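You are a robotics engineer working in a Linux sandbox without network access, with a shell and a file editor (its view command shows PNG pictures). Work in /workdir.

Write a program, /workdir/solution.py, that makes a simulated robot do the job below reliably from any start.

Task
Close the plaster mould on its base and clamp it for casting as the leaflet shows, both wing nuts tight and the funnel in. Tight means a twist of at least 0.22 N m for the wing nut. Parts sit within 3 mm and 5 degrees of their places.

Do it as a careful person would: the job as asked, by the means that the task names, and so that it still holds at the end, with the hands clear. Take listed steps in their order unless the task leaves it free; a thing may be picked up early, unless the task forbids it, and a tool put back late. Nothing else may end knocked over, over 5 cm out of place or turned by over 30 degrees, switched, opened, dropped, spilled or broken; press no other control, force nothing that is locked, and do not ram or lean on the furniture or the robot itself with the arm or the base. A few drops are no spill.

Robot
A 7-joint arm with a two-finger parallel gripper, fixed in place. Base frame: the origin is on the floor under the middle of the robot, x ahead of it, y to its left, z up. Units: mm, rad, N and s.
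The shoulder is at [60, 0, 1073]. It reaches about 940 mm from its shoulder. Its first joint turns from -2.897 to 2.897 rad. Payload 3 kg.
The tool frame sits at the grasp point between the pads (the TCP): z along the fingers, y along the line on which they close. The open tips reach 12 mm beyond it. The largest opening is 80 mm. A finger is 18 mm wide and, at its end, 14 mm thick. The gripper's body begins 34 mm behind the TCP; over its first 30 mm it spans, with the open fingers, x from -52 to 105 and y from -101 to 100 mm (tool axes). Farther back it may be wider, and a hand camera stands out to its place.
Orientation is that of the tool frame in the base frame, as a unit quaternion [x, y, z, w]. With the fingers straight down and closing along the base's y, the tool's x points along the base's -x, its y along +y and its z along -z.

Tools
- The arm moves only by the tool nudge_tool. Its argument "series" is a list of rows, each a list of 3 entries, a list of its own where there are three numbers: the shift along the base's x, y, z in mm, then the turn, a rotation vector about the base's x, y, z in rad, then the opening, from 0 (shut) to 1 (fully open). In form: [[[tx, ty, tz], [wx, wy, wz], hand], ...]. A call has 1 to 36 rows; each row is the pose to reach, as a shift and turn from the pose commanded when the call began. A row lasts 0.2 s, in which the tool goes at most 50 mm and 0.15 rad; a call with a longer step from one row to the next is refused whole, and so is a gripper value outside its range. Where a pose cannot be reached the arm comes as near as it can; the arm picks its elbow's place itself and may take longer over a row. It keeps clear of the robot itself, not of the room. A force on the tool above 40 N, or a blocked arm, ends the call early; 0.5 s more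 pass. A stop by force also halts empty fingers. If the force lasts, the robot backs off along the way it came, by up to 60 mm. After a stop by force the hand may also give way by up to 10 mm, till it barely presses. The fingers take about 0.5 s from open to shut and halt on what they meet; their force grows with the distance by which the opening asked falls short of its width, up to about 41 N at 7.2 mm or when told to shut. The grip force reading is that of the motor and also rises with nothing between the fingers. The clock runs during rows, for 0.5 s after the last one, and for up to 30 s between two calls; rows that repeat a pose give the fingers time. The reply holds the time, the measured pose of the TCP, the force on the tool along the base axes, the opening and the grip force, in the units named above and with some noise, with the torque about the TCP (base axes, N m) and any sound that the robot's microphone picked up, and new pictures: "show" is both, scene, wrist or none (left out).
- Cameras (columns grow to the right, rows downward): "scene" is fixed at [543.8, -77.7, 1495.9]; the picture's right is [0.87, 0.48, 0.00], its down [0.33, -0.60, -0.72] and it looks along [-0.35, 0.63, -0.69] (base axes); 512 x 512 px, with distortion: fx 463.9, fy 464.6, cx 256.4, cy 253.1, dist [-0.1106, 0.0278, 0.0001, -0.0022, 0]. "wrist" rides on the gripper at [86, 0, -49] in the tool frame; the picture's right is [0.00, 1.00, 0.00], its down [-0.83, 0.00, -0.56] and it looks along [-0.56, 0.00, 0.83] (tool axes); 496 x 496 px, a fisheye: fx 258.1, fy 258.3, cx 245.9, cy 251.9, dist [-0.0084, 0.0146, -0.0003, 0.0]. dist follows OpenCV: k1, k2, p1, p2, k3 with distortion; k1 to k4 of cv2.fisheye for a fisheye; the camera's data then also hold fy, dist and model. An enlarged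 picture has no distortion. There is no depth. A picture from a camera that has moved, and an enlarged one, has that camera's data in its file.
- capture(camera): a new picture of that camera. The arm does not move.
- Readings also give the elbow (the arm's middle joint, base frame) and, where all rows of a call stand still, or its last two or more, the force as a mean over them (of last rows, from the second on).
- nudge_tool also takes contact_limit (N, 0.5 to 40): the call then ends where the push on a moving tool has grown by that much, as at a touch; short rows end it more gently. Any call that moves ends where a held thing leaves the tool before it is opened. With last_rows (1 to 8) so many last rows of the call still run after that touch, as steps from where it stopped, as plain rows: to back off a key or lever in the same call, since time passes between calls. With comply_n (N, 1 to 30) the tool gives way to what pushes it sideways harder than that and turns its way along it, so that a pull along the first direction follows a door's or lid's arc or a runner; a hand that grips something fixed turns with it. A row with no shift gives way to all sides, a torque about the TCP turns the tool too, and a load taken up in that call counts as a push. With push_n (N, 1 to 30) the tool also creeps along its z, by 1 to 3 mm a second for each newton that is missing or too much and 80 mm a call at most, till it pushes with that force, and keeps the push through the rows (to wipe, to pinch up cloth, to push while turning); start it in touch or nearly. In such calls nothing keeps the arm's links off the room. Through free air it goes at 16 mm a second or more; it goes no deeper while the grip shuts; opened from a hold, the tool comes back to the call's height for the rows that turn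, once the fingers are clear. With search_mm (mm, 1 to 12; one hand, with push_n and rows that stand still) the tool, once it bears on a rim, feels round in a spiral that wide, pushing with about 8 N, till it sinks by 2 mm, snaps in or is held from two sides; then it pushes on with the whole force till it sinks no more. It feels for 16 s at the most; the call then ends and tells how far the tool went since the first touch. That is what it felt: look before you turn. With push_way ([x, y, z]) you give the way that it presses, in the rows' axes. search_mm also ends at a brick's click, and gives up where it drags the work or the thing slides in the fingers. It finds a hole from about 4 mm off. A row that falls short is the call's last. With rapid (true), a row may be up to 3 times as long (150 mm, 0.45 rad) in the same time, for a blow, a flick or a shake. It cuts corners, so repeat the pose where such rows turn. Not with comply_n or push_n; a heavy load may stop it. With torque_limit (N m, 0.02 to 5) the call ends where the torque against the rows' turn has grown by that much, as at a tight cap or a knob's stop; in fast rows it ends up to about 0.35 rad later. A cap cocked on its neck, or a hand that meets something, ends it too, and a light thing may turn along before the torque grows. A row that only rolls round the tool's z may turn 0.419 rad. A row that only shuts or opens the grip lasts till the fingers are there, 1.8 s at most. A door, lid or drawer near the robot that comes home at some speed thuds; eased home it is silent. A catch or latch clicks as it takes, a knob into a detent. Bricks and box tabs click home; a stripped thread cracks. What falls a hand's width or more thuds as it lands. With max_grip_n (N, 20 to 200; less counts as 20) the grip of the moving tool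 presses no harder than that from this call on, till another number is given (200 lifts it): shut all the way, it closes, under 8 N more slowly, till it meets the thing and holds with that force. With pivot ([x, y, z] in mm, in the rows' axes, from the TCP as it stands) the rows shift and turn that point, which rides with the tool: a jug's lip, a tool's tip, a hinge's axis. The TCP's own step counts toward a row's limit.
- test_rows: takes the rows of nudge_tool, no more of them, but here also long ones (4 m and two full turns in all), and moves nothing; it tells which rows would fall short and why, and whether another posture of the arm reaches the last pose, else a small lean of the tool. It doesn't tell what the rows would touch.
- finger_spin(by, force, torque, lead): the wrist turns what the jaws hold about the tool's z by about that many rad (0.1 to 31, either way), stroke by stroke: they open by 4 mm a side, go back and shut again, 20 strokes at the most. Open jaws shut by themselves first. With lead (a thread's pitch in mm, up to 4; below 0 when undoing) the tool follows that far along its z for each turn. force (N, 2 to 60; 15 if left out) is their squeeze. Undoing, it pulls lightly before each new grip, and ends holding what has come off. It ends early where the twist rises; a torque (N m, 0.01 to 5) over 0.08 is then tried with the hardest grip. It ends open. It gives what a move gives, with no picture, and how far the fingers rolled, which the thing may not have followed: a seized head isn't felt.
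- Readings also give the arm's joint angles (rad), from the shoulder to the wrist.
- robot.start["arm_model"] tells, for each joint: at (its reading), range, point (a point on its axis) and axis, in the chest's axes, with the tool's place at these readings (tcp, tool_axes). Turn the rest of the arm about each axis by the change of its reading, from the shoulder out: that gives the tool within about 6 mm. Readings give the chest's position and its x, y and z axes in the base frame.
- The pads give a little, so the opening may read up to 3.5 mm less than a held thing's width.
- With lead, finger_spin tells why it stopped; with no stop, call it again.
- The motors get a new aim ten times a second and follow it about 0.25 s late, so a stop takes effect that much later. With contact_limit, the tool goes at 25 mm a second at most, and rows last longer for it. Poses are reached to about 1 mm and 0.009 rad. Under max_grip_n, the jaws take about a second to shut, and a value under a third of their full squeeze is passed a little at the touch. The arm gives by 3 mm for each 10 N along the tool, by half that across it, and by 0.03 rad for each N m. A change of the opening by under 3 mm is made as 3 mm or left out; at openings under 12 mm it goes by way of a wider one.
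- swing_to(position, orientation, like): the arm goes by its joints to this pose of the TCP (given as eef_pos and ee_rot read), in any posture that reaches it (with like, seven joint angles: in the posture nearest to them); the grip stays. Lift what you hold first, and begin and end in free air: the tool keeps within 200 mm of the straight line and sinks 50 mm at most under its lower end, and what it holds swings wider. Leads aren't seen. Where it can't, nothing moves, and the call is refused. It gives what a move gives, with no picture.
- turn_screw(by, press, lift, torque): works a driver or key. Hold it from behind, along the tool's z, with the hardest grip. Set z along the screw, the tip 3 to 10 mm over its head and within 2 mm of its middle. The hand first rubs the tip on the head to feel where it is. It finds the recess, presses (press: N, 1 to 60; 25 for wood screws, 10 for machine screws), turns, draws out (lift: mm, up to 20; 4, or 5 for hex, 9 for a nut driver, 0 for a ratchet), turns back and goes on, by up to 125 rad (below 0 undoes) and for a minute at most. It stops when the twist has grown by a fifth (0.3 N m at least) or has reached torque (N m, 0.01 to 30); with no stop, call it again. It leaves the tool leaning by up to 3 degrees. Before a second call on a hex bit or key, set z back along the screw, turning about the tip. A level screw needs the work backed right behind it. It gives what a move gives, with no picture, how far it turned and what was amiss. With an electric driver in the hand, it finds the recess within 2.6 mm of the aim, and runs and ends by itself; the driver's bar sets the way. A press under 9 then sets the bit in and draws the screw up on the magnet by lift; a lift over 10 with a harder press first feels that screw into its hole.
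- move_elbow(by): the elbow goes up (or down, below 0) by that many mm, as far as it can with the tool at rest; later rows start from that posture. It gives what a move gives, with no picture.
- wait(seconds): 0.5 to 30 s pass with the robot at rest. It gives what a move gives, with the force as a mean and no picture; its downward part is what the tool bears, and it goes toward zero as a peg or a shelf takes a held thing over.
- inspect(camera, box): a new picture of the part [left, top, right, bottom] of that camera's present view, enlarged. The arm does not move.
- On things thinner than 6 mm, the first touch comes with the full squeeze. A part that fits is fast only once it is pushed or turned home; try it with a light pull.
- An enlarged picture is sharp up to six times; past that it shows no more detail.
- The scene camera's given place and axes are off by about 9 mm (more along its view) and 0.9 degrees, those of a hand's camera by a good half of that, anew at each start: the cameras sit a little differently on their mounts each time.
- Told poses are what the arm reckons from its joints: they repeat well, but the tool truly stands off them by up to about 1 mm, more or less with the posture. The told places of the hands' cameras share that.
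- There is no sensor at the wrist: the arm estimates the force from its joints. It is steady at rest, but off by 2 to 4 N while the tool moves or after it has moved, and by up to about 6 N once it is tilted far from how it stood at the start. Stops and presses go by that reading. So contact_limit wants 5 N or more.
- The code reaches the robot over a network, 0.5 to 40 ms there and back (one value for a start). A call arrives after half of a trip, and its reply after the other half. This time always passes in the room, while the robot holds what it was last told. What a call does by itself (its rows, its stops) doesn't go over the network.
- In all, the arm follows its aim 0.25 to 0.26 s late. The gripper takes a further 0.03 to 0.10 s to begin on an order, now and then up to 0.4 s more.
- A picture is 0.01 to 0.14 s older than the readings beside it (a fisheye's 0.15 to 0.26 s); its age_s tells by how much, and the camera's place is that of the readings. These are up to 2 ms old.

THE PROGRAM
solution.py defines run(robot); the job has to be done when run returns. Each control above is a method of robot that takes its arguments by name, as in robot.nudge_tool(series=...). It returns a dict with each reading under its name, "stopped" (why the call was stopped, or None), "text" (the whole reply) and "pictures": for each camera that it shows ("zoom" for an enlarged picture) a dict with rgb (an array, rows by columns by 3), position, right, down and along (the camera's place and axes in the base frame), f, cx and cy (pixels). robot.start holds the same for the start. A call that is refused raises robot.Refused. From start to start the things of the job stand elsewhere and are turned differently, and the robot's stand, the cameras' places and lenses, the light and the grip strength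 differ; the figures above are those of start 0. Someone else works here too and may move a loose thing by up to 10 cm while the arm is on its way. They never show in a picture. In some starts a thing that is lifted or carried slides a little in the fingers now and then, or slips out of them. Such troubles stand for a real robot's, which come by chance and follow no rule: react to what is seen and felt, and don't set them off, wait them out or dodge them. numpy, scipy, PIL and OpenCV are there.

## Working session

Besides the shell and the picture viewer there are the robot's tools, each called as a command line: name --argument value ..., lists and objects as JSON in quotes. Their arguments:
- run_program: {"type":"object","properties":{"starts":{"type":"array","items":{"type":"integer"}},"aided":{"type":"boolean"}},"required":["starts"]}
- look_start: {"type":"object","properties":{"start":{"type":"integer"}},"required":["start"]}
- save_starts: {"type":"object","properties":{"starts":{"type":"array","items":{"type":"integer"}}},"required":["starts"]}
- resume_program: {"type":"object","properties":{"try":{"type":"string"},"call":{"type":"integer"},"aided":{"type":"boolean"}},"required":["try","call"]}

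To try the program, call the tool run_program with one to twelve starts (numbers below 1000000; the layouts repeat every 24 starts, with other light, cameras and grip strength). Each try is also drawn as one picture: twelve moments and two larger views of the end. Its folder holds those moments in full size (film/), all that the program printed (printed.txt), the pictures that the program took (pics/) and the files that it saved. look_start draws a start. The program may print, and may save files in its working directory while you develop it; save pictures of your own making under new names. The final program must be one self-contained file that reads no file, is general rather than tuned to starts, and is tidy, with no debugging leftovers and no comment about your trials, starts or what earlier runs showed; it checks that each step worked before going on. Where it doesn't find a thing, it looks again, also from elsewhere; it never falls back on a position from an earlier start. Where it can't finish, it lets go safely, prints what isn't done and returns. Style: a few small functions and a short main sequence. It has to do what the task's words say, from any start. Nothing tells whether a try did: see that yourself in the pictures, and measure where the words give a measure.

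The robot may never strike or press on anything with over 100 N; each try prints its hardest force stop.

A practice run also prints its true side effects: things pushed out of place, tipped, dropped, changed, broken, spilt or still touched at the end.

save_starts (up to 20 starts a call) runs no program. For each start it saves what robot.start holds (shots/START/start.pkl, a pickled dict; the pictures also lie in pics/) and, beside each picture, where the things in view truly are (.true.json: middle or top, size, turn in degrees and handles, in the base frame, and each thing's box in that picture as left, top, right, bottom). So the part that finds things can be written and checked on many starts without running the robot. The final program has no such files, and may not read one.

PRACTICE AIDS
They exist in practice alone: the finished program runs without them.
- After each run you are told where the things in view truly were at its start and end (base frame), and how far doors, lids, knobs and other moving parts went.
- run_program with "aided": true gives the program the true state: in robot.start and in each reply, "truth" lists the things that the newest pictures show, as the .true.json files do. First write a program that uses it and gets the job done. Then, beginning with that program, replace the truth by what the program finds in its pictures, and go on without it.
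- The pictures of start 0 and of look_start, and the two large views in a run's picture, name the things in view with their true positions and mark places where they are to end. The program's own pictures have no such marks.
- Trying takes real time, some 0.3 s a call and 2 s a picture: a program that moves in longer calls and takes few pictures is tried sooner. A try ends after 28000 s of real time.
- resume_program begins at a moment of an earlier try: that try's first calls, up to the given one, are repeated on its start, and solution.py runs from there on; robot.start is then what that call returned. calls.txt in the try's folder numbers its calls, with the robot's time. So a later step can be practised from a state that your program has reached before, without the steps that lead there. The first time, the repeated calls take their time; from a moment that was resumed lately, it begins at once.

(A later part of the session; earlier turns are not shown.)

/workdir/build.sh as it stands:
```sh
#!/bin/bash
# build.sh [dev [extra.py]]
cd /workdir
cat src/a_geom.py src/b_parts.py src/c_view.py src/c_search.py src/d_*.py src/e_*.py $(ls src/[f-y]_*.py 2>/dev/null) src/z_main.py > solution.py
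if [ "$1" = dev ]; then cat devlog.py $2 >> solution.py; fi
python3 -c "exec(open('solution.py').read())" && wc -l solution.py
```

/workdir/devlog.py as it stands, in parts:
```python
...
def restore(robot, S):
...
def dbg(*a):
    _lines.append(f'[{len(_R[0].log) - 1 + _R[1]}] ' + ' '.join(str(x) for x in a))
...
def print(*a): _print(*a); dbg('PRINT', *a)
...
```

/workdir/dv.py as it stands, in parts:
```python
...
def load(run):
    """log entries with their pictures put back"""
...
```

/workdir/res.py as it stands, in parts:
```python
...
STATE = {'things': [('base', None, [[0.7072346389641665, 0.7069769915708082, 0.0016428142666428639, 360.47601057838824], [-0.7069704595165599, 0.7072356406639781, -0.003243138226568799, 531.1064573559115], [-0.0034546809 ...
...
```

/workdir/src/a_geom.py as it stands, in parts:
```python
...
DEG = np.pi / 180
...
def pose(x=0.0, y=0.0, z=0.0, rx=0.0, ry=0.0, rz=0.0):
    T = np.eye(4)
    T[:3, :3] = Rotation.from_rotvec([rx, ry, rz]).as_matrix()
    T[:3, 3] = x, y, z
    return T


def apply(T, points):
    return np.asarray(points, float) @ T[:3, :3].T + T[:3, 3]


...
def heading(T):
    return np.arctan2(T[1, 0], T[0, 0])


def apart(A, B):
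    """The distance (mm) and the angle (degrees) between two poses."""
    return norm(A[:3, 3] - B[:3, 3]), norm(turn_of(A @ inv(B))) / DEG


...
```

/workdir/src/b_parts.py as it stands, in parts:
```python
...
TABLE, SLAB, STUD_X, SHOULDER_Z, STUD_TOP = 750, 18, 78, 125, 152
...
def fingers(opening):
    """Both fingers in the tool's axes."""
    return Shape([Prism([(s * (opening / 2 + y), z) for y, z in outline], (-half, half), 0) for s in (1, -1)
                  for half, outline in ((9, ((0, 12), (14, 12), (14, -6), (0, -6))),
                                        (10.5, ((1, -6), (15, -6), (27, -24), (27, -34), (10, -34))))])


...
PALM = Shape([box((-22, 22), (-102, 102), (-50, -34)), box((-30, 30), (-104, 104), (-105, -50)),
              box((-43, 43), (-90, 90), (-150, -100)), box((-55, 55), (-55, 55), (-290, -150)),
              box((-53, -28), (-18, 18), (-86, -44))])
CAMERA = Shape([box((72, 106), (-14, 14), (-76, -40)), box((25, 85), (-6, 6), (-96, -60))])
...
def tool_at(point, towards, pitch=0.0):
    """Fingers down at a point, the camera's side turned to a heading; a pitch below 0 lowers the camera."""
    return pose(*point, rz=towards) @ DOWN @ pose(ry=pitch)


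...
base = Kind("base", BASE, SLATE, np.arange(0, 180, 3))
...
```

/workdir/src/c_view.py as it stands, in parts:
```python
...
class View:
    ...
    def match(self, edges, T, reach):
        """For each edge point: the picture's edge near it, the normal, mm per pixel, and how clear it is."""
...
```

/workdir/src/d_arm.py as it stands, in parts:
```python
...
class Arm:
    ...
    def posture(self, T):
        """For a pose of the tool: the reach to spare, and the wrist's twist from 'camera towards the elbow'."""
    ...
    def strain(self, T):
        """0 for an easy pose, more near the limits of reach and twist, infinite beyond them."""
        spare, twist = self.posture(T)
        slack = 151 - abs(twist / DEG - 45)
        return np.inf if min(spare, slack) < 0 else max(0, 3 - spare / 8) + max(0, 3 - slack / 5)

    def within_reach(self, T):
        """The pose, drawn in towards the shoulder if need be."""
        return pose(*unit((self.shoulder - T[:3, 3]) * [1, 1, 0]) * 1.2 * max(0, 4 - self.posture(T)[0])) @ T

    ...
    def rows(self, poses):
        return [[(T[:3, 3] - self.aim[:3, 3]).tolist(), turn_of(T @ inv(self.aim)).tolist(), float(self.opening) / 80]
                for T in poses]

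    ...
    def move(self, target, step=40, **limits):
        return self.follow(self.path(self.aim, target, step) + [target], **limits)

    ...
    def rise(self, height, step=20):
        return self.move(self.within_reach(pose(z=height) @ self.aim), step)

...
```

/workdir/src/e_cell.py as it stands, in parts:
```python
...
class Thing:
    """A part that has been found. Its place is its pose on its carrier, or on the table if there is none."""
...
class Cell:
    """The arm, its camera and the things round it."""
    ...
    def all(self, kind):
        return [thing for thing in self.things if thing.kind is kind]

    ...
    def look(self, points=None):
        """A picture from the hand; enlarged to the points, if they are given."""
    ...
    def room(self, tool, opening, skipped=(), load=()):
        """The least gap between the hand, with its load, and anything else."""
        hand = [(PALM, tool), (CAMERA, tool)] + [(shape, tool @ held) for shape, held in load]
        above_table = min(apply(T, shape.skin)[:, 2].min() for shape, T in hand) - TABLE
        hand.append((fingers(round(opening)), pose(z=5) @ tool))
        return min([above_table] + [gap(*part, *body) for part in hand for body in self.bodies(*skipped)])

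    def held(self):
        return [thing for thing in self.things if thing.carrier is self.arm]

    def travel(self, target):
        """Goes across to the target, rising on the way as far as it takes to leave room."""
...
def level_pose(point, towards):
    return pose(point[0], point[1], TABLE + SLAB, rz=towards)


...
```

```bash
cd /workdir && cat src/f_steps.py src/z_main.py
```

```text
# ---------------------------------------------------------------- taking and setting

IN_HAND = 2.5, 0.6, 2.5, 0.015, 0.06, 0.006
SETTLED = 2, 2, 2, 0.03, 0.03, 0.05


def locate(cell, thing):
    """Looks for a loose thing where it was, and then round about; tells whether it was still there."""
    kind, before = thing.kind, thing.pose
    under = cell.all(rest) if kind in (nut, funnel) else []
    centre = pose(*before[:3, 3], rz=heading(before))
    view = cell.look(thing.corners())
    found = cell.spot([view], kind, centre, (15, 15), [thing, *under], CLOSE)
    if found is None:
        found = cell.spot([cell.look()], kind, centre, (130, 130), [thing, *under])
    if found is None:
        cell.things.remove(thing)
        raise Trouble(f"the {kind.name} is not where it was")
    thing.put(found)
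    shift, turn = apart(found, before)
    return shift < 8 and (turn < 10 or abs(turn - 180) < 10 and kind is not half)


def choose_grip(cell, thing, grips, goals, beside=(), accept=None):
    """The merit, the grip and the goal that leave the hand most room, where it takes the thing and where it lets go."""
    known, best = {}, (-np.inf, None, None)

    def merit(tool, opening, *skipped):
        key = (tool.round(2) + 0.0).tobytes(), opening
        if key not in known:
            known[key] = -cell.arm.strain(tool)
            if known[key] > -np.inf:
                room = min(cell.room(tool @ pose(z=-back), opening, skipped) for back in (0, 20, 45))
                known[key] += min(room, 10) if room > 2 else -np.inf
        return known[key]

    for grip in sorted(grips, key=lambda grip: grip.cost):
        if 20 - grip.cost <= best[0]:
            break
        here = merit(thing.pose @ grip.tool @ pose(rx=grip.lean), grip.opening, thing) - grip.cost
        for goal in goals:
            if here + 10 > best[0]:
                total = here + merit(goal @ grip.tool, grip.width + 7, thing, *beside)
                if total > best[0] and (accept is None or accept(grip, goal)):
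                    best = total, grip, goal
    return best


def pick_up(cell, thing, grip):
    """Takes the thing; tells False, and leaves it, if it is no longer where it was."""
    arm, before = cell.arm, thing.pose
    arm.opening = grip.opening
    tool = before @ grip.tool @ pose(rx=grip.lean)
    clear = (thing.corners()[:, 2].max() - tool[2, 3] + 17) / -tool[2, 2]
    cell.travel(arm.within_reach(pose(z=30) @ tool @ pose(z=-clear)))
    if not locate(cell, thing):
        return False
    if apart(thing.pose, before)[1] > 90:
        thing.put(thing.pose @ pose(rz=np.pi))
    tool = thing.pose @ grip.tool @ pose(rx=grip.lean)
    arm.go(tool @ pose(z=-clear))
    if not arm.go(tool, 4, contact_limit=8):
        arm.move(tool @ pose(z=-clear))
        raise Trouble(f"the fingers met something above the {thing.kind.name}")
    arm.jaws(0)
    if not -3 < arm.width - grip.width < 3 + 30 * abs(grip.lean):
        arm.jaws(grip.opening)
        arm.move(tool @ pose(z=-clear))
        raise Trouble(f"the fingers missed the {thing.kind.name}")
    thing.carrier, thing.place, thing.step = arm, inv(grip.tool), None
    if not arm.rise(32 if thing.kind is funnel else 20, 8):
        raise Trouble(f"the {thing.kind.name} did not come up")
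    return True


def measure_grasp(cell, views, thing):
    """Corrects where the thing sits in the fingers, also if it has slid or swung between them."""
    best = 0, None
    for slide, swing in product((0, 9, 18), (0, 0.2, -0.2)):
        guess = pose(z=slide, ry=swing) @ thing.place
        x, support = fit([(view, thing.kind.shape, lambda x: inv(cell.mount) @ pose(*x) @ guess)
                          for view in cell.seeing(views, thing)], IN_HAND, (8, 5, 3, 2, 1.2, 0.8))
        best = max(best, (support, pose(*x) @ guess), key=lambda fitted: fitted[0])
        if support > 0.75:
            break
    if best[0] < SURE:
        raise Trouble(f"the {thing.kind.name} is not seen in the fingers")
    thing.place = best[1]
    return best[0]


def aim_at(cell, thing, place, offset):
    """Holds the thing near its place on the base and measures both; returns the tool's pose for that place."""
    cell.travel(cell.base.pose @ offset @ place @ inv(thing.place))
    target = apply(cell.base.pose @ place @ inv(thing.pose), thing.corners())
    views = [cell.look(), cell.look(np.vstack([thing.corners(), target]))]
    measure_grasp(cell, views, thing)
    if not cell.measure(views, cell.base):
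        raise Trouble("the base is not where it was")
    return cell.base.pose @ place @ inv(thing.place)


def lower(arm, tool, press):
    """Presses the load down at this pose of the tool; tells whether it got there."""
    arm.go(pose(z=-2 - 0.3 * press) @ tool, 2.5, contact_limit=press)
    return arm.pose[2, 3] - tool[2, 3] < 2 and arm.width > 5


def let_go(cell, thing, play, carrier=None):
    """Opens the fingers and draws them back over the thing."""
    arm = cell.arm
    arm.move(arm.pose)
    thing.put(thing.pose, carrier)
    arm.jaws(arm.width + play)
    clear = (thing.corners()[:, 2].max() - arm.pose[2, 3] + 17) / -arm.pose[2, 2]
    back = arm.within_reach(arm.aim @ pose(z=-clear))
    arm.follow(arm.path(arm.aim, back, 6) + arm.path(back, arm.within_reach(pose(z=28) @ back), 14))


def put_down(cell, thing, goal):
    """Sets the held thing on the table."""
    cell.travel(pose(z=18) @ goal @ inv(thing.place))
    try:
        measure_grasp(cell, [cell.look(), cell.look(thing.corners())], thing)
    finally:
        lower(cell.arm, pose(z=-6) @ goal @ inv(thing.place), 10)
        let_go(cell, thing, 14)
        thing.put(pose(*thing.pose[:2, 3] - goal[:2, 3]) @ goal)


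def free_spots(cell, thing):
    """Poses for the thing on the bare table, well within reach, the nearest and roomiest first."""
    table, shape = levelled(cell.base.pose) @ pose(z=-SLAB), thing.kind.shape
    middle = (shape.low + shape.high) / 2 * [1, 1, 0] + [0, 0, shape.low[2]]
    others = np.vstack([apply(where, other.skin) for other, where in cell.bodies(thing)])
    spots = []
    for x in range(-320, 321, 20):
        for y in range(-120, 141, 20):
            spot = table @ pose(x, y)
            room = norm(others[:, :2] - spot[:2, 3], axis=1).min() - norm((shape.high - shape.low)[:2]) / 2
            if abs(x) > 100 and room > 6 and 380 < norm(spot[:2, 3] - cell.arm.shoulder[:2]) < 760:
                spots.append((norm(spot[:2, 3] - thing.pose[:2, 3]) - 4 * min(room, 50), x, y))
    chosen = []
    for _, x, y in sorted(spots):
        if all(np.hypot(x - a, y - b) > 70 for a, b in chosen):
            chosen.append((x, y))
            yield [table @ pose(x, y, rz=turn * DEG) @ pose(*-middle) for turn in range(0, 360, 30)]


# ---------------------------------------------------------------- the steps of the leaflet

Step = namedtuple("Step", "name kind place hover")
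BAR_TOP, NUT_START, PITCH = 142, 149.4, 1.25
STEPS = [Step("foot plug", plug, pose(), pose(z=22)),
         Step("rear half", half, pose(), pose(0, 12, 28)),
         Step("front half", half, pose(rz=np.pi), pose(0, -20, 28)),
         Step("first yoke", yoke, pose(41, 0, 72.5), pose(z=48)),
         Step("second yoke", yoke, pose(-41, 0, 72.5), pose(z=48)),
         Step("collar", collar, pose(z=100), pose(z=28)),
         Step("clamp bar", bar, pose(z=126), pose(0, -45, 37)),
         Step("first wing nut", nut, pose(-STUD_X, 0, NUT_START), pose(z=15)),
         Step("second wing nut", nut, pose(STUD_X, 0, NUT_START), pose(z=15)),
         Step("funnel", funnel, pose(z=BAR_TOP), pose(z=36))]


def plan(cell, thing, step):
    """The best way to take the thing straight to the step's place."""
    kind = step.kind
    alike = [0] if kind is half else [0, 180] if kind in (yoke, bar) else ROUND
    beside = [other for other in cell.all(half) if other.step and kind is half]

    def leaves_a_turn(grip, goal):
        return cell.arm.posture(goal @ grip.tool)[1] > 150 * DEG

    return choose_grip(cell, thing, kind.grips, [cell.base.pose @ step.place @ pose(rz=turn * DEG) for turn in alike],
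                       beside, leaves_a_turn if kind is nut else None)


def make_handy(cell, thing, step):
    """Moves a thing that cannot go straight to its place to a spot from which it can."""
    def leads_on(grip, goal):
        key, before = goal.tobytes(), thing.place
        if key not in merits:
            thing.place = goal
            merits[key] = plan(cell, thing, step)[0]
            thing.place = before
        return merits[key] > 10

    merits = {}
    for goals in islice(free_spots(cell, thing), 6):
        _, grip, goal = choose_grip(cell, thing, thing.kind.grips + thing.kind.rough_grips, goals, accept=leads_on)
        if grip:
            return pick_up(cell, thing, grip) and put_down(cell, thing, goal)
    raise Trouble(f"there is no way to take the {thing.kind.name}")


def in_place(cell, thing, place):
    """Looks whether the thing sits in its place on the base."""
    views = [cell.look(), cell.look(thing.corners())]
    if not (cell.measure(views, cell.base) and cell.measure(views, thing, SETTLED)):
        return False
    shift, turn = apart(thing.place, place)
    return shift < 2.2 and turn < 3


def seat(cell, thing, step, place):
    """Brings the held thing down into its place; a half slides the last bit sideways, round the plug."""
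    arm = cell.arm
    tool = aim_at(cell, thing, place, step.hover)
    if step.kind is half:
        arm.go(pose(*cell.base.pose[:3, 1] * 8 * np.sign(step.hover[1, 3])) @ pose(z=2) @ tool)
        arm.go(pose(z=1) @ tool, 1.5, contact_limit=6)
    else:
        arm.go(pose(z=step.hover[2, 3] - 7) @ tool)
    return lower(arm, tool, 6 if step.kind is nut else 12)


def fork(cell, thing):
    """The tool's pose with the fingers on both sides of the nut's wings, as far wound back as the wrist allows."""
    forks = [levelled(thing.pose) @ tool_at((0, 0, 19), towards) for towards in (0, np.pi)]
    return max((T for T in forks if cell.arm.strain(T) < 2.5), key=lambda T: cell.arm.posture(T)[1])


def tighten(cell, thing):
    """Drives the wings round with the edges of the fingers, stroke by stroke, till the twist stops them twice."""
    arm, stops, lag = cell.arm, 0, 48 * DEG
    arm.opening = 26
    for _ in range(24):
        cell.travel(pose(z=30) @ fork(cell, thing))
        if not cell.measure([cell.look(thing.corners())], thing, (1, 1, 2, 0.02, 0.02, 0.15)):
            raise Trouble("the wing nut is not seen on its stud")
        if stops >= 2 and thing.place[2, 3] < BAR_TOP + 1.5:
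            return
        start = fork(cell, thing)
        if not arm.go(start, 5, contact_limit=8):
            raise Trouble("the fingers met the wings of the nut")
        arm.roll(min(np.pi + lag, arm.posture(start)[1] + 98 * DEG), 0, 0.12, torque_limit=0.4)
        stops = stops + 1 if "torque" in (arm.reply["stopped"] or "") else 0
        turned = max(0, (heading(start) - heading(arm.pose)) % (2 * np.pi) - lag)
        thing.place = thing.place @ pose(z=-PITCH * turned / (2 * np.pi), rz=-turned)
        arm.roll(-0.25, 0, 0.12)
        arm.rise(30, 15)
    raise Trouble("the wing nut does not get tight")


def assemble(cell, step):
    """Works at a step; the thing is marked with the step once it is seen to be done."""
    arm, loose = cell.arm, [thing for thing in cell.all(step.kind) if not thing.step]
    plans = [(*plan(cell, thing, step), thing) for thing in loose]
    _, grip, goal, thing = max(plans, key=lambda p: np.inf if step.kind is half and p[1] is None else p[0])
    if grip is None:
        return make_handy(cell, thing, step)
    place = inv(cell.base.pose) @ goal
    if not pick_up(cell, thing, grip):
        return
    if not seat(cell, thing, step, place):
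        raise Trouble(f"the {step.name} does not go down")
    if step.kind is nut:
        arm.roll(arm.posture(arm.aim)[1] + 95 * DEG, 1.6, 0.15, torque_limit=0.3)
        thing.place = pose(z=-0.6) @ thing.place
    let_go(cell, thing, 3.5 if step is STEPS[2] else 8, cell.base)
    if step.kind is nut:
        tighten(cell, thing)
        for other in cell.all(nut):
            if other.step:
                tighten(cell, other)
    elif not in_place(cell, thing, place):
        raise Trouble(f"the {step.name} is not in its place")
    thing.step = step.name


def steps_left(cell):
    return [step for step in STEPS if step.name not in [thing.step for thing in cell.things]]


def recover(cell):
    """Frees the hand and takes stock again."""
    arm = cell.arm
    for thing in cell.held():
        if arm.width < 5:
            cell.things.remove(thing)
            raise RuntimeError("dropped")
        arm.rise(45, 10)
        goals = next(free_spots(cell, thing))
        put_down(cell, thing, max(goals, key=lambda goal: -arm.strain(goal @ inv(thing.place))
                                  + min(10, cell.room(goal @ inv(thing.place), arm.width + 14, [thing]))))
    survey(cell)


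def work(cell):
    troubles = 0
    for _ in range(40):
        if not steps_left(cell) or troubles > 5:
            return
        try:
            assemble(cell, steps_left(cell)[0])
        except Trouble as trouble:
            print(f"Trying again, as {trouble}.")
            troubles += 1
            recover(cell)


def run(robot):
    cell = Cell(robot)
    find_base(cell)
    calibrate(cell)
    survey(cell)
    work(cell)
    print("Not done:", [step.name for step in steps_left(cell)])
```

```bash
cd /workdir && cat devlog.py mkres.py x1.py summ.py seg.sh calls.py shots.sh dv.py; ls runs | tail -20; ls runs/018_start9
```

```text
# ---- development only
import time as _time
class Logged:
    def __init__(s, robot):
        s._r = robot; s.start = robot.start; s.Refused = robot.Refused; s.log = [('start', {}, robot.start)]; s.states = {}
    def __getattr__(s, name):
        f = getattr(s._r, name)
        def g(**k):
            s.states[len(s.log) - 1 + _R[1]] = _state()
            r = f(**k); s.log.append((name, k, r))
            if r.get('stopped') and 'as was asked' not in r['stopped']: dbg('   stopped:', str(r['stopped'])[:70], 'F', r.get('ft_force'), 'Mz', r['moment'][2], r['eef_pos'])
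            return r
        return g
    def save(s):
        import pickle
        out = []
        for n, k, r in s.log:
            r = dict(r)
            r['pictures'] = {c: {**p, 'rgb': None} for c, p in (r.get('pictures') or {}).items()}
            out.append((n, k, r))
        pickle.dump(out, open('log.pkl', 'wb'))
        s.states[len(s.log) - 1 + _R[1]] = _state(); pickle.dump(s.states, open('states.pkl', 'wb'))
_C = [None]
_init = Cell.__init__
def _ini(s, robot): _init(s, robot); _C[0] = s
Cell.__init__ = _ini
def _state():
    c = _C[0]
    if c is None: return None
    return dict(things=[(t.kind.name, 'arm' if t.carrier is c.arm else 'base' if t.carrier else None, t.place.tolist(), {k: v for k, v in vars(t).items() if k not in ('kind', 'carrier', 'place')}) for t in c.things],
                mount=c.mount.tolist(), told_mount=c.told_mount.tolist(), white=None if c.white is None else c.white.tolist(), aim=c.arm.aim.tolist(), opening=float(c.arm.opening),
                lens={k: np.asarray(v).tolist() for k, v in c.lens.items() if k != 'rgb'}, shoulder=c.arm.shoulder.tolist())
def restore(robot, S):
    c = Cell.__new__(Cell); a = Arm.__new__(Arm); a.robot = c.robot = robot; c.arm = a
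    a.note(robot.wait(seconds=0.5)); a.aim, a.opening, a.shoulder = np.array(S['aim']), S['opening'], np.array(S['shoulder'])
    c.lens, c.mount, c.told_mount, c.white = S['lens'], np.array(S['mount']), np.array(S['told_mount']), np.array(S['white'])
    kinds = {k.name: k for k in globals().values() if isinstance(k, Kind)}
    c.things = [Thing(kinds[n], np.array(p)) for n, _, p, _ in S['things']]; c.base = c.things[0]
    for t, (_, car, _, more) in zip(c.things, S['things']): t.carrier = {'arm': a, 'base': c.base, None: None}[car]; vars(t).update(more)
    _C[0] = c
    return c
_R = [None]; _lines = []; _shots = []
np.set_printoptions(precision=1, suppress=True, linewidth=160)
def dbg(*a):
    _lines.append(f'[{len(_R[0].log) - 1 + _R[1]}] ' + ' '.join(str(x) for x in a))
def rel(cell, T):
    D = inv(cell.base.pose) @ T if cell.base else T
    return f'{D[:3, 3]} yaw {heading(D) / DEG:.1f} tilt {np.degrees(np.arccos(min(1, abs(D[2, 2])))):.1f}'
def _draw(view, items):
    im = view.data['rgb'].copy()
    for shape, T in items:
        Tc = inv(view.camera) @ T
        for u, v in view.pixels(apply(Tc, view.visible_edges(shape, Tc)[:, :3])):
            cv2.circle(im, (int(round(u * 16)), int(round(v * 16))), 13, (255, 0, 255), -1, cv2.LINE_AA, 4)
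    return im
def shot(view, shape, T, label):
    im = _draw(view, [(shape, T)]); n = len(_R[0].log) - 1 + _R[1]
    cv2.putText(im, f'{n} {label}', (4, 18), 0, .6, (255, 0, 0), 2)
    cv2.imwrite(f'dbg_{n:03d}_{len(_shots):03d}.jpg', im[..., ::-1]); _shots.append(n)
_refine, _fits = refine, []
def refine(*a, **k):
    r = _refine(*a, **k); _fits.append(r); return r
_spot, _measure = Cell.spot, Cell.measure
def spot(s, views, kind, *a, **k):
    _fits.clear(); r = _spot(s, views, kind, *a, **k)
    F = sorted(_fits, key=lambda f: -f[1])
    rival = [f[1] for f in F if apart(f[0], F[0][0])[0] > 5 or 8 < apart(f[0], F[0][0])[1] < (172 if kind is not half else 190)]
    dbg('spot', kind.name, len(views), f'{F[0][1]:.2f}' if F else '-', f'next {rival[0]:.2f}' if rival else '', rel(s, F[0][0]) if F else '', 'NONE' if r is None else '')
    if F and len(views) < 3: shot(views[-1], kind.shape, F[0][0], f'{kind.name} {F[0][1]:.2f}')
    return r
def measure(s, views, thing, *a, **k):
    _fits.clear(); before = thing.pose; r = _measure(s, views, thing, *a, **k); T, sc = _fits[-1]
    D = inv(before) @ T
    dbg('measure', thing.kind.name, 'held' if thing.carrier is s.arm else '', f'{sc:.2f}', 'by', D[:3, 3], turn_of(D) / DEG, rel(s, T) if thing is not s.base and thing.carrier is not s.arm else '', '' if r else 'FAILED')
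    shot(views[-1], thing.kind.shape, T, f'{thing.kind.name} {sc:.2f}')
    return r
Cell.spot, Cell.measure = spot, measure
_mg = measure_grasp
def measure_grasp(cell, views, thing):
    P = thing.place
    try: r = _mg(cell, views, thing); D = thing.place @ inv(P); dbg('grasp', thing.kind.name, D[:3, 3], turn_of(D) / DEG, f'{r:.2f} w', cell.arm.width); return r
    finally: shot(views[-1], thing.kind.shape, thing.pose, 'grasp')
_pu, _lo = pick_up, lower
def pick_up(cell, thing, g):
    A = thing.pose @ g.tool @ pose(rx=g.lean)
    dbg('PICK', thing.kind.name, f'cost {g.cost:.1f} lean {g.lean / DEG:.0f}', rel(cell, A), 'room %.0f' % cell.room(A, g.opening, [thing]), 'spare %.0f twist %.0f' % (cell.arm.posture(A)[0], cell.arm.posture(A)[1] / DEG))
    return _pu(cell, thing, g)
def lower(arm, tool, press):
    r = _lo(arm, tool, press); dbg('lower', r, arm.pose[:3, 3] - tool[:3, 3], arm.reply['ft_force']); return r
_print = print
def print(*a): _print(*a); dbg('PRINT', *a)
_run = run
def run(robot):
    import traceback, pickle
    robot = Logged(robot); _R[:] = [robot, globals().get('FROM', 0)]; t0 = _time.process_time()
    try: globals().get('trial', _run)(robot)
    except BaseException: _print(traceback.format_exc()[-90:]); dbg(traceback.format_exc())
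    robot.save(); dbg(f'cpu {_time.process_time() - t0:.0f}')
    open('dbg.txt', 'w').write('\n'.join(_lines) + '\n')
"""mkres.py RUN CALL body.py -> res.py (state after that call + body)"""
import sys, pickle
run, call, body = sys.argv[1], int(sys.argv[2]), sys.argv[3]
S = pickle.load(open(f'runs/{run}/states.pkl', 'rb'))[call]
open('res.py', 'w').write(f'from numpy import array\nFROM = {call}\nSTATE = {S!r}\n' + open(body).read())
def say(cell, tag):
    r = cell.arm.reply; tr = [(t['centre'][:2], t['yaw']) for t in r.get('truth') or [] if (t['name'] == 'wing nut' and t['centre'][2] > 850) or t['name'] in ('casting base',)]
    dbg(tag, f'{heading(cell.arm.pose) / DEG:.1f}', 'w', r['gripper_width'], 'F', r['ft_force'], 'Mz', r['moment'][2], tr, [l for l in r['text'].split('\n') if 'sound' in l or 'crack' in l])
def trial(robot):
    cell = restore(robot, STATE); arm = cell.arm
    arm.jaws(50); start = arm.aim @ pose(z=3, rz=-np.pi / 2 + 0.6); arm.move(start @ pose(rz=-0.3)); arm.jaws(26); say(cell, 'fork')
    for limit in (0.1, 0.15, 0.2, 0.25, 0.3, 0.35, 0.4, 0.5, 0.6, 0.8):
        start = arm.aim
        done = arm.follow([start @ pose(rz=0.04 * k) for k in range(1, 37)], torque_limit=limit); say(cell, f'limit {limit}')
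        arm.move(arm.aim @ pose(rz=-0.15)); say(cell, '   back')
"""summ.py NNN: brief of each try of a run_program call"""
import sys, glob, re
for d in sorted(glob.glob(f'/workdir/runs/{sys.argv[1]}_start*'), key=lambda d: int(d.split('start')[-1])):
    L = open(d + '/dbg.txt').read().split('\n'); print('==', d.split('/')[-1], L[-2])
    for l in L:
        odd = any(k in l for k in ('FAILED', 'NONE', 'PRINT', 'Error', 'Trouble')) or ('stopped' in l and 'torque' not in l)
        m = re.match(r'\[\d+\] grasp .*?\[(.*?)\] \[(.*?)\] (\S+)', l)
        if m: odd = max(abs(float(v)) for v in m[1].split()) > 2.5 or max(abs(float(v)) for v in m[2].split()) > 2 or float(m[3]) < 0.72
        m = re.match(r'\[\d+\] PICK .* cost (\S+)', l)
        if m: odd = float(m[1]) >= 6
        m = re.match(r'\[\d+\] measure base  (\S+) by \[(.*?)\]', l)
        if m: odd = float(m[1]) < .55 or max(abs(float(v)) for v in m[2].split()) > 1.5
        if odd: print('  ', l[:150])
#!/bin/bash
# seg.sh RUN from to
awk -v a=$2 -v b=$3 'match($0,/^\[[0-9]+\]/){n=substr($0,2,RLENGTH-2)+0; if(n>=a&&n<=b)print substr($0,1,150)}' /workdir/runs/$1/dbg.txt
"""calls.py RUN from to name"""
import sys,pickle
L=pickle.load(open(f'/workdir/runs/{sys.argv[1]}/log.pkl','rb')); off=int(sys.argv[5]) if len(sys.argv)>5 else 0
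for i in range(int(sys.argv[2]),min(int(sys.argv[3])+1,len(L)+off)):
    n,k,r=L[i-off]
    if n=='nudge_tool': print(i,len(k['series']),r['eef_pos'],'w',r['gripper_width'],r['gripper_force'],'F',r['ft_force'],(r['stopped'] or '')[8:40],[(*[int(c) for c in t['centre']],int(t['yaw']),t['tilt']) for t in r.get('truth') or [] if any(w in t['name'] for w in sys.argv[4].split(','))])
#!/bin/bash
# shots.sh RUN from to cols scale
cd /workdir; python3 mont.py v/a.png ${4:-4} ${5:-0.75} $(ls runs/$1/dbg_*.jpg | awk -F'dbg_' -v a=$2 -v b=$3 '{n=substr($2,1,3)+0; if(n>=a&&n<=b)print}')
import pickle, sys, numpy as np, cv2
from PIL import Image
np.set_printoptions(precision=2,suppress=True,linewidth=160)
def draw(view, items, scale=1):
    im=view.data['rgb'].copy()
    if scale!=1: im=cv2.resize(im,None,fx=scale,fy=scale,interpolation=cv2.INTER_CUBIC)
    for shape,T in items:
        Tc=np.linalg.inv(view.camera)@T
        e=view.visible_edges(shape,Tc)
        for u,v in (view.pixels(e[:,:3]@Tc[:3,:3].T+Tc[:3,3])+.5)*scale-.5:
            cv2.circle(im,(int(round(u*16)),int(round(v*16))),14,(255,0,255),-1,cv2.LINE_AA,4)
    return im
def sheet(ims,cols,path,scale=1):
    h=max(i.shape[0] for i in ims);w=max(i.shape[1] for i in ims)
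    M=np.zeros((h*((len(ims)+cols-1)//cols),w*cols,3),np.uint8)
    for k,i in enumerate(ims): M[k//cols*h:k//cols*h+i.shape[0],k%cols*w:k%cols*w+i.shape[1]]=i
    if scale!=1: M=cv2.resize(M,None,fx=scale,fy=scale,interpolation=cv2.INTER_AREA)
    Image.fromarray(M).save(path)
import glob
def load(run):
    """log entries with their pictures put back"""
    L=pickle.load(open(f'runs/{run}/log.pkl','rb'))
    files=sorted(glob.glob(f'runs/{run}/pics/*.png'),key=lambda f:(int(f.split('/')[-1].split('_')[0]),f))
    i=0; last=None
    for n,k,r in L:
        if 'eef_pos' in r: last=r
        r['last']=last
        for c in sorted(r['pictures']):
            assert c in files[i],(c,files[i])
            r['pictures'][c]['rgb']=np.array(Image.open(files[i]).convert('RGB')); r['pictures'][c]['file']=files[i]; i+=1
    return L
010_start4
011_start11
012_start11
013_start11
014_start11
015_start11
016_start11
017_start2
017_start6
017_start9
018_start0
018_start1
018_start10
018_start3
018_start4
018_start5
018_start6
018_start7
018_start8
018_start9
calls.txt
dbg.txt
dbg_000_000.jpg
dbg_003_001.jpg
dbg_005_002.jpg
dbg_023_003.jpg
dbg_030_004.jpg
dbg_030_005.jpg
dbg_037_006.jpg
dbg_037_007.jpg
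dbg_039_008.jpg
dbg_046_009.jpg
dbg_052_010.jpg
dbg_059_011.jpg
dbg_065_012.jpg
dbg_072_013.jpg
dbg_072_014.jpg
dbg_080_015.jpg
dbg_080_016.jpg
dbg_082_017.jpg
dbg_090_018.jpg
dbg_090_019.jpg
dbg_098_020.jpg
dbg_098_021.jpg
dbg_100_022.jpg
dbg_107_023.jpg
dbg_107_024.jpg
dbg_114_025.jpg
dbg_114_026.jpg
dbg_116_027.jpg
dbg_123_028.jpg
dbg_123_029.jpg
dbg_130_030.jpg
dbg_130_031.jpg
dbg_132_032.jpg
dbg_139_033.jpg
dbg_139_034.jpg
dbg_146_035.jpg
dbg_146_036.jpg
dbg_148_037.jpg
dbg_155_038.jpg
dbg_155_039.jpg
dbg_162_040.jpg
dbg_162_041.jpg
dbg_164_042.jpg
film
film.png
log.pkl
pics
printed.txt
solution.py
states.pkl
```

View /workdir/start0/pics/000_scene.png

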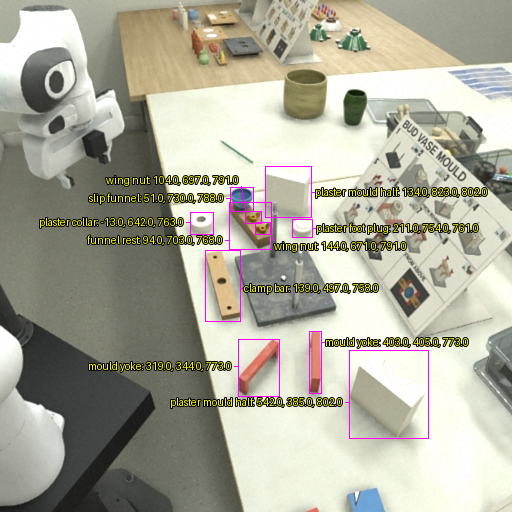

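```bash
cd /workdir && cat > off.py <<'EOF'
"""offline cell from a saved state"""
import pickle, types, sys
src = ''.join(open(f'/workdir/src/{f}').read() for f in sorted(__import__('os').listdir('/workdir/src')) if f.endswith('.py'))
exec(src)
np.set_printoptions(precision=1, suppress=True, linewidth=160)
def offline(run, call):
    S = pickle.load(open(f'/workdir/runs/{run}/states.pkl', 'rb'))[call]
    c = Cell.__new__(Cell); a = Arm.__new__(Arm); a.robot = c.robot = None; c.arm = a
    a.aim = a.pose = np.array(S['aim']); a.opening = a.width = S['opening']; a.shoulder = np.array(S['shoulder'])
    c.lens, c.mount, c.told_mount, c.white = S['lens'], np.array(S['mount']), np.array(S['told_mount']), np.array(S['white'])
    kinds = {k.name: k for k in globals().values() if isinstance(k, Kind)}
    c.things = [Thing(kinds[n], np.array(p)) for n, _, p, _ in S['things']]; c.base = c.things[0]
    for t, (_, car, _, more) in zip(c.things, S['things']): t.carrier = {'arm': a, 'base': c.base, None: None}[car]; vars(t).update(more)
    return c
def rel(cell, T):
    D = inv(cell.base.pose) @ T
    return f'{D[:3, 3]} yaw {heading(D) / DEG:.1f} tilt {np.degrees(np.arccos(min(1, D[2, 2]))):.1f}'
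EOF
grep -n "no way" runs/018_start0/dbg.txt runs/018_start8/dbg.txt runs/017_start6/dbg.txt | cut -c1-120 | awk -F: '!s[$1]++'
cat > t1.py <<'EOF'
from off import *
import re
for run, kind in ('018_start0', nut), ('018_start8', plug), ('017_start6', nut):
    l = [l for l in open(f'runs/{run}/dbg.txt') if 'no way' in l]
    if not l: continue
    call = int(re.match(r'\[(\d+)', l[0])[1]); c = offline(run, call); print(run, call)
    for t in c.things: print('  ', t.kind.name, t.step, rel(c, t.pose), 'r %.0f' % norm(t.pose[:2, 3] - c.arm.shoulder[:2]))
    t = [t for t in c.all(kind) if not t.step][0]
    R = []
    for g in kind.grips + kind.rough_grips:
        T = t.pose @ g.tool
        R.append((min(c.room(T @ pose(z=-b), g.opening, [t]) for b in (0, 20, 45)), c.arm.posture(T)[0], c.arm.posture(T)[1] / DEG, c.arm.strain(T), g.cost, g.width))
    for r in sorted(R, key=lambda r: -(r[0] if r[1] > 0 else r[1] - 50))[:6]: print('     ', np.array(r))
EOF
python3 t1.py
```

```text
runs/018_start0/dbg.txt:103:[279] PRINT Trying again, as there is no way to take the wing nut.
runs/018_start8/dbg.txt:15:[19] PRINT Trying again, as there is no way to take the plug.
runs/017_start6/dbg.txt:104:[283] PRINT Trying again, as there is no way to take the wing nut.
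018_start0 279
   base None [-0.  0.  0.] yaw 0.0 tilt 0.0 r 598
   leaflet None [ -5.9 304.6 -17.8] yaw 0.4 tilt 0.1 r 884
   bar clamp bar [ -0.6   0.1 126. ] yaw -0.5 tilt 0.4 r 598
   rest None [-210.3  -17.6  -18.2] yaw 12.6 tilt 0.1 r 703
   mould half rear half [ 0.3 -1.5 -0.2] yaw 0.2 tilt 0.0 r 597
   yoke first yoke [40.9  0.6 71.8] yaw 180.0 tilt 0.2 r 582
   yoke second yoke [-41.5   1.1  71.9] yaw -0.3 tilt 0.1 r 619
   collar collar [ 0.6  0.4 99.6] yaw -150.1 tilt 0.1 r 598
   plug foot plug [ 0.3  0.  -0.3] yaw 74.7 tilt 0.1 r 598
   funnel None [-258.6  -28.7   11.8] yaw 12.6 tilt 0.1 r 729
   wing nut first wing nut [-78.4  -0.4 141.1] yaw -42.3 tilt 0.2 r 636
   wing nut None [-151.7   -4.3   11.9] yaw 104.1 tilt 0.1 r 675
   mould half front half [ 0.2  0.4 -0.2] yaw -179.9 tilt 0.1 r 598
      [   0.5  102.8 -123.1    inf    1.5   40. ]
      [   0.3  121.1 -113.8    inf    0.    40. ]
      [   0.3  121.1 -113.8    inf    0.    40. ]
      [  -1.9   81.4 -129.     inf    3.    40. ]
      [-6.  57.9 48.   0.   4.5 40. ]
      [ -6.2  38.1 160.7   0.    3.   18. ]
018_start8 19
   base None [-0.  0.  0.] yaw -0.0 tilt 0.0 r 609
   leaflet None [-26.8 323.9 -18. ] yaw -1.4 tilt 0.0 r 931
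   bar None [  18.  -125.6  -18. ] yaw 177.8 tilt 0.0 r 484
   rest None [-250.1  -20.4  -18. ] yaw 2.9 tilt 0.0 r 701
   mould half None [158.8  31.3 -18. ] yaw -62.9 tilt 0.0 r 619
   mould half None [-179.5  110.8  -18. ] yaw -165.4 tilt 0.0 r 777
   yoke None [182.1 147.9 -18. ] yaw 116.1 tilt 0.0 r 736
   yoke None [299.1 -17.8 -18. ] yaw 14.2 tilt 0.0 r 587
   collar None [-187.6 -120.2  -18. ] yaw -0.0 tilt 0.0 r 583
   plug None [-297.1   84.8  -18. ] yaw 0.0 tilt 0.0 r 814
   funnel None [-299.7  -22.4   12. ] yaw 2.9 tilt 0.0 r 729
   wing nut None [-238.   -19.6   12. ] yaw 92.8 tilt 0.0 r 694
   wing nut None [-190.2  -17.    12. ] yaw 93.0 tilt 0.0 r 670
      [ -1.7   6.6 100.8   2.2   3.   48. ]
      [ -1.7   6.6 -79.2   2.2   3.   48. ]
      [-8.4 13.7 90.2  1.3  4.5 48. ]
      [-9.4 12.7 29.8  1.4  1.5 48. ]
      [ -9.4  12.7 209.8   inf   1.5  48. ]
      [  -9.4    7.3 -133.8    inf    1.5   48. ]
017_start6 283
   base None [ 0. -0.  0.] yaw 0.0 tilt 0.0 r 707
   leaflet None [ 29.8 307.1 -18. ] yaw 2.1 tilt 0.1 r 1004
   bar clamp bar [  0.8  -0.8 125.4] yaw 0.1 tilt 0.2 r 706
   rest None [-196.8  -63.8  -18.4] yaw -1.4 tilt 0.1 r 720
   mould half rear half [ 1.1 -0.6 -0.2] yaw 0.0 tilt 0.0 r 706
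   yoke first yoke [40.4  0.3 72. ] yaw -0.1 tilt 0.2 r 699
   yoke second yoke [-40.9   0.9  71.5] yaw -0.1 tilt 0.3 r 718
   collar collar [-0.3  1.2 99.1] yaw 165.2 tilt 0.2 r 708
   plug foot plug [-0.3  0.5 -0.7] yaw -105.3 tilt 0.2 r 707
   funnel None [-247.   -62.8   11.5] yaw -1.4 tilt 0.1 r 747
   wing nut None [-137.   -65.1   11.7] yaw 89.1 tilt 0.1 r 691
   wing nut first wing nut [-78.3   0.4 141.2] yaw 127.0 tilt 0.3 r 729
   mould half front half [ 0.3 -0.2 -1.3] yaw 179.7 tilt 0.1 r 707
      [ 6.1 62.9 50.1  0.   3.  40. ]
      [ 4.  37.9 48.1  0.   4.5 40. ]
      [ 1.9 85.9 55.1  0.   1.5 40. ]
      [  1.5 165.2 -49.6   0.    3.   18. ]
      [  1.5 165.2 130.4   0.    3.   18. ]
      [   0.5   85.9 -124.9    inf    1.5   40. ]
```

```bash
cd /workdir && cat > t2.py <<'EOF'
import pickle, glob, numpy as np
for d in sorted(glob.glob('runs/017_start*') + glob.glob('runs/018_start*')):
    L = pickle.load(open(d + '/log.pkl', 'rb')); last = {}
    for i, (n, k, r) in enumerate(L):
        T = r.get('truth') or []
        if not T: continue
        if i == 0 and d.endswith('7_start2'): print(T[0])
        tcp = np.array(r.get('eef_pos') or tcp)
        for t in T:
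            key = t.get('id', t['name']); c = np.array(t['centre'])
            known = last.setdefault(t['name'], [])
            dist = [np.linalg.norm(c - p) for p in known]
            if known and min(dist) > 6 and np.linalg.norm(c - tcp) > 110 and len(known) >= (2 if t['name'] in ('wing nut', 'mould yoke', 'plaster mould half') else 1) and c[2] < 815:
                print(d[5:], i, t['name'], c, 'moved', round(min(dist)), 'tcp', tcp.round())
            if not dist or min(dist) > 6: known.append(c)
EOF
python3 t2.py | head -40; ./seg.sh 018_start3 145 160
```

```text
{'name': 'plaster foot plug', 'centre': [437.0, 655.0, 761.0], 'size': [48.0, 48.0, 21.0], 'yaw': 164.0, 'tilt': 0, 'foot_top_z': [750.0, 771.0]}
018_start1 336 plaster foot plug [402. 488. 785.] moved 10 tcp [449. 441. 943.]
018_start1 337 plaster foot plug [414. 488. 779.] moved 13 tcp [451. 441. 965.]
018_start9 169 wing nut [396. 724. 759.] moved 113 tcp [368. 648. 942.]
[146] spot bar 1 0.90 next 0.57 [  -6.4 -152.2  -18.6] yaw 4.4 tilt 0.1 
[153] grasp bar [ 0.3 -0.  -0.1] [-0.1  0.2  0.1] 0.89 w 37.7
[153] measure base  0.00 by [ 0.2  0.  -0.3] [-0.  -0.1 -0.1]  FAILED
[153] PRINT Trying again, as the base is not where it was.
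[157] grasp bar [-0. -0. -0.] [-0.  -0.3  0. ] 0.88 w 37.7
[158] lower False [ 0.6 -0.1  5.2] [0.0, -0.3, 0.5]
```

```bash
cd /workdir && python3 - <<'EOF'
import pickle
L = pickle.load(open('runs/018_start9/log.pkl','rb'))
for i in range(164, len(L)):
    n,k,r = L[i]; print(i, n, r.get('eef_pos'), r.get('gripper_width'), (r.get('stopped') or '')[:60], [t for t in r.get('truth') or [] if t['name']=='wing nut' and t['centre'][2]<900 and i==len(L)-1])
print(L[-1][2]['text'][:900])
EOF
ls runs/018_start9/film runs/009_start11/film | head -40
```

```text
164 inspect None None  []
165 nudge_tool [291.4, 694.2, 820.3] 49.9  []
166 nudge_tool [290.7, 694.9, 801.7] 49.9  []
167 nudge_tool [290.8, 694.9, 801.5] 39.4  []
168 nudge_tool [290.4, 694.7, 821.5] 39.4  []
169 nudge_tool [368.1, 647.5, 942.1] 0.0 stopped in row 15: the held thing left the tool; the command [{'name': 'wing nut', 'centre': [396.0, 724.0, 759.0], 'size': [40.0, 18.0, 23.0], 'yaw': 70.0, 'tilt': 90, 'foot_top_z': [744.0, 773.0]}, {'name': 'wing nut', 'centre': [314.0, 653.0, 791.0], 'size': [40.0, 18.0, 23.0], 'yaw': 29.0, 'tilt': 0, 'foot_top_z': [780.0, 803.0]}]
time: 307.5
eef_pos: [368.1, 647.5, 942.1]
ee_rot: [0.998, 0.059, 0.002, 0.0]
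ft_force: [-1.2, -0.2, 0.8]
moment: [0.1, -0.13, 0.0]
gripper_width: 0.0
gripper_force: 20.1
joint angles: [0.606, 0.782, 0.707, 1.438, -0.538, 1.117, -1.854]
elbow: [249.0, 196.0, 1252.9]
joints allow a turn about the tool's z of: [4.189, -1.92]
chest position: [0.0, 0.1, 1072.9]
chest axes: [[1.0, 0.0, -0.0001], [0.0, 1.0, 0.0], [0.0001, 0.0, 1.0]]
heard: thud
stopped in row 15: the held thing left the tool; the commanded pose is now the measured one
runs/009_start11/film:
00_0s.png
01_13s.png
02_22s.png
03_38s.png
04_63s.png
05_76s.png
06_83s.png
07_95s.png
08_106s.png
09_120s.png
10_128s.png
11_141s.png

runs/018_start9/film:
00_0s.png
01_18s.png
02_41s.png
03_77s.png
04_94s.png
05_116s.png
06_134s.png
07_161s.png
08_189s.png
09_222s.png
10_264s.png
11_308s.png
```

```bash
cd /workdir && cat > t1.py <<'EOF'
from off import *
c = offline('018_start9', 169)
for t in c.things: print('  ', t.kind.name, t.step, rel(c, t.pose), 'r %.0f' % norm(t.pose[:2, 3] - c.arm.shoulder[:2]))
print(apply(inv(c.base.pose), [396, 724, 759]), apply(inv(c.base.pose), c.arm.shoulder), heading(c.base.pose)/DEG)
for X in (200, 250):
  for h in range(0, 360, 45):
    print(X, h, [(p, np.round(np.array(c.arm.posture(c.base.pose @ tool_at((X, -40, 10), h * DEG, p * DEG))) / [1, DEG]).tolist()) for p in (-40, 0, 40, 70)])
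EOF
python3 t1.py; tail -3 runs/018_start9/calls.txt
```

```text
   base None [0. 0. 0.] yaw -0.0 tilt 0.0 r 696
   leaflet None [ 12.8 305.6 -17.3] yaw -5.4 tilt 0.1 r 997
   bar clamp bar [ -0.1   0.4 125.7] yaw -0.0 tilt 0.3 r 697
   rest None [-226.3  -30.1  -17.2] yaw 164.4 tilt 0.1 r 739
   mould half rear half [-0.4 -0.2 -0.1] yaw -0.1 tilt 0.0 r 696
   mould half front half [ 0.   0.7 -0.3] yaw -179.8 tilt 0.1 r 697
   yoke first yoke [40.   1.  71.9] yaw -179.2 tilt 0.2 r 692
   yoke second yoke [-41.2   1.1  71.6] yaw 179.8 tilt 0.2 r 705
   collar collar [-0.5  0.4 99.7] yaw -0.3 tilt 0.2 r 697
   plug foot plug [-0.2  0.7 -0.3] yaw 105.2 tilt 0.1 r 697
   funnel None [-273.8  -16.6   12.8] yaw 164.4 tilt 0.1 r 774
   wing nut None [-168.6  -46.1   12.7] yaw -106.1 tilt 0.1 r 700
[-161.6   62.4   -9.9] [ 113.9 -687.   303.1] -45.06393890212661
200 0 [(-40, [104.0, 128.0]), (0, [141.0, 98.0]), (40, [137.0, 58.0]), (70, [107.0, 47.0])]
200 45 [(-40, [17.0, 151.0]), (0, [141.0, 143.0]), (40, [209.0, 73.0]), (70, [215.0, 34.0])]
200 90 [(-40, [-9.0, 187.0]), (0, [141.0, 188.0]), (40, [221.0, -70.0]), (70, [211.0, -9.0])]
200 135 [(-40, [42.0, 218.0]), (0, [141.0, -127.0]), (40, [192.0, -69.0]), (70, [190.0, -41.0])]
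200 180 [(-40, [137.0, -122.0]), (0, [141.0, -82.0]), (40, [104.0, -52.0]), (70, [57.0, -48.0])]
200 225 [(-40, [209.0, -107.0]), (0, [141.0, -37.0]), (40, [17.0, -29.0]), (70, [-73.0, -41.0])]
200 270 [(-40, [221.0, 110.0]), (0, [141.0, 8.0]), (40, [-9.0, 7.0]), (70, [-115.0, 10.0])]
200 315 [(-40, [192.0, 111.0]), (0, [141.0, 53.0]), (40, [42.0, 38.0]), (70, [-36.0, 52.0])]
250 0 [(-40, [86.0, 129.0]), (0, [132.0, 102.0]), (40, [138.0, 61.0]), (70, [113.0, 47.0])]
250 45 [(-40, [3.0, 152.0]), (0, [132.0, 147.0]), (40, [205.0, 76.0]), (70, [211.0, 32.0])]
250 90 [(-40, [-16.0, 191.0]), (0, [132.0, 192.0]), (40, [213.0, -79.0]), (70, [207.0, -14.0])]
250 135 [(-40, [42.0, 221.0]), (0, [132.0, -123.0]), (40, [177.0, -68.0]), (70, [173.0, -43.0])]
250 180 [(-40, [138.0, -119.0]), (0, [132.0, -78.0]), (40, [86.0, -51.0]), (70, [35.0, -49.0])]
250 225 [(-40, [205.0, -104.0]), (0, [132.0, -33.0]), (40, [3.0, -28.0]), (70, [-90.0, -38.0])]
250 270 [(-40, [213.0, 101.0]), (0, [132.0, 12.0]), (40, [-16.0, 11.0]), (70, [-121.0, 15.0])]
250 315 [(-40, [177.0, 112.0]), (0, [132.0, 57.0]), (40, [42.0, 41.0]), (70, [-31.0, 54.0])]
167 302.4 s nudge_tool
168 303.8 s nudge_tool
169 307.5 s nudge_tool
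```

```bash
cd /workdir && cat > x1.py <<'EOF'
def trial(robot):
    cell = restore(robot, STATE); arm = cell.arm; B = cell.base.pose
    lost = cell.held()[0]; cell.things.remove(lost); drop = level_pose(arm.pose[:3, 3], heading(B))
    arm.rise(60); arm.opening = 60
    for towards in (-90, 0, 180):
        T = arm.within_reach(drop @ tool_at((0, 0, 230), towards * DEG))
        if arm.strain(T) < np.inf: cell.travel(T); cell.look(); dbg('look', towards)
    arm.opening = 40
    for h, pitches in (90, (40, 50, 60, 70, 80)), (270, (-20, -30, -40, -50)):
        for p in pitches:
            T = B @ tool_at((250, 20, 85), h * DEG, p * DEG)
            dbg('test', robot.test_rows(series=arm.rows([T]))['text'][:150].replace('\n', ' | '))
            cell.travel(T)
            low = min(apply(T, s.skin)[:, 2].min() for s in (PALM, CAMERA, fingers(40)))
            arm.move(pose(z=TABLE - low + 25) @ T)
            arm.move(pose(z=TABLE - low - 25) @ T, 1.5, contact_limit=5)
            dbg('pitch', p, 'model touch', round(T[2, 3] - low, 1), 'real', round(arm.pose[2, 3] - TABLE, 1), arm.reply['ft_force'], arm.reply['moment'], apart(arm.pose, T)[1], arm.reply['elbow'], arm.reply['joint angles'])
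            if p in (60, -30): robot.capture(camera='scene')
            arm.move(T)
EOF
python3 mkres.py 018_start9 169 x1.py && ./build.sh dev res.py
```

```text
1164 solution.py
```

resume_program --try "018_start9" --call 169 --aided true

```text
start 9: the program ran to its end; ended at 309 s after 1 calls; force stops 0; side effects: none; picture: runs/019_start9/film.png
truly, at the start (base frame, mm): plaster foot plug middle [246.0, 605.0, 761.0], turned 90.0 degrees; plaster mould half middle [375.0, 792.0, 802.0], turned -102.0 degrees; plaster mould half middle [557.0, 657.0, 802.0], turned -47.0 degrees; mould yoke middle [623.0, 304.0, 773.0], turned 43.0 degrees; mould yoke middle [567.0, 429.0, 773.0], turned 94.0 degrees; plaster collar middle [143.0, 704.0, 763.0], turned -76.0 degrees; clamp bar middle [368.0, 456.0, 758.0], turned -35.0 degrees; slip funnel middle [261.0, 749.0, 788.0], turned 119.0 degrees; wing nut middle [291.0, 695.0, 791.0], turned 29.0 degrees; wing nut middle [314.0, 653.0, 791.0], turned 29.0 degrees; casting base middle [467.0, 566.0, 835.0], turned -45.0 degrees; funnel rest middle [285.0, 706.0, 768.0], turned -61.0 degrees
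truly, at the end (base frame, mm): plaster mould half middle [454.0, 553.0, 820.0], turned 135.0 degrees; plaster mould half middle [480.0, 580.0, 820.0], turned -45.0 degrees; mould yoke middle [496.0, 538.0, 864.0], turned 136.0 degrees; mould yoke middle [438.0, 595.0, 864.0], turned 135.0 degrees; plaster collar middle [467.0, 566.0, 881.0], turned -76.0 degrees; clamp bar middle [467.0, 566.0, 902.0], turned -45.0 degrees; slip funnel middle [261.0, 749.0, 788.0], turned 119.0 degrees; wing nut middle [396.0, 724.0, 758.0], turned 70.0 degrees; wing nut middle [314.0, 653.0, 791.0], turned 29.0 degrees; funnel rest middle [285.0, 705.0, 768.0], turned -61.0 degrees; casting base middle [467.0, 566.0, 835.0], turned -45.0 degrees; leaflet middle [700.0, 765.0, 883.0], turned -51.0 degrees
truly, parts that move: spares box back clip turns from 0 (shut) to 120 (open) degrees: 0 at the start, 0 to 0 on the way, 0 at the end
rm.pose[:3, 3], heading(B))
           ~~~~~~~~~~~^^^
IndexError: list index out of range
```

```bash
cd /workdir && sed -i 's/lost = cell.held()\[0\]; cell.things.remove(lost); //' x1.py && python3 mkres.py 018_start9 169 x1.py && ./build.sh dev res.py
```

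```text
1164 solution.py
```

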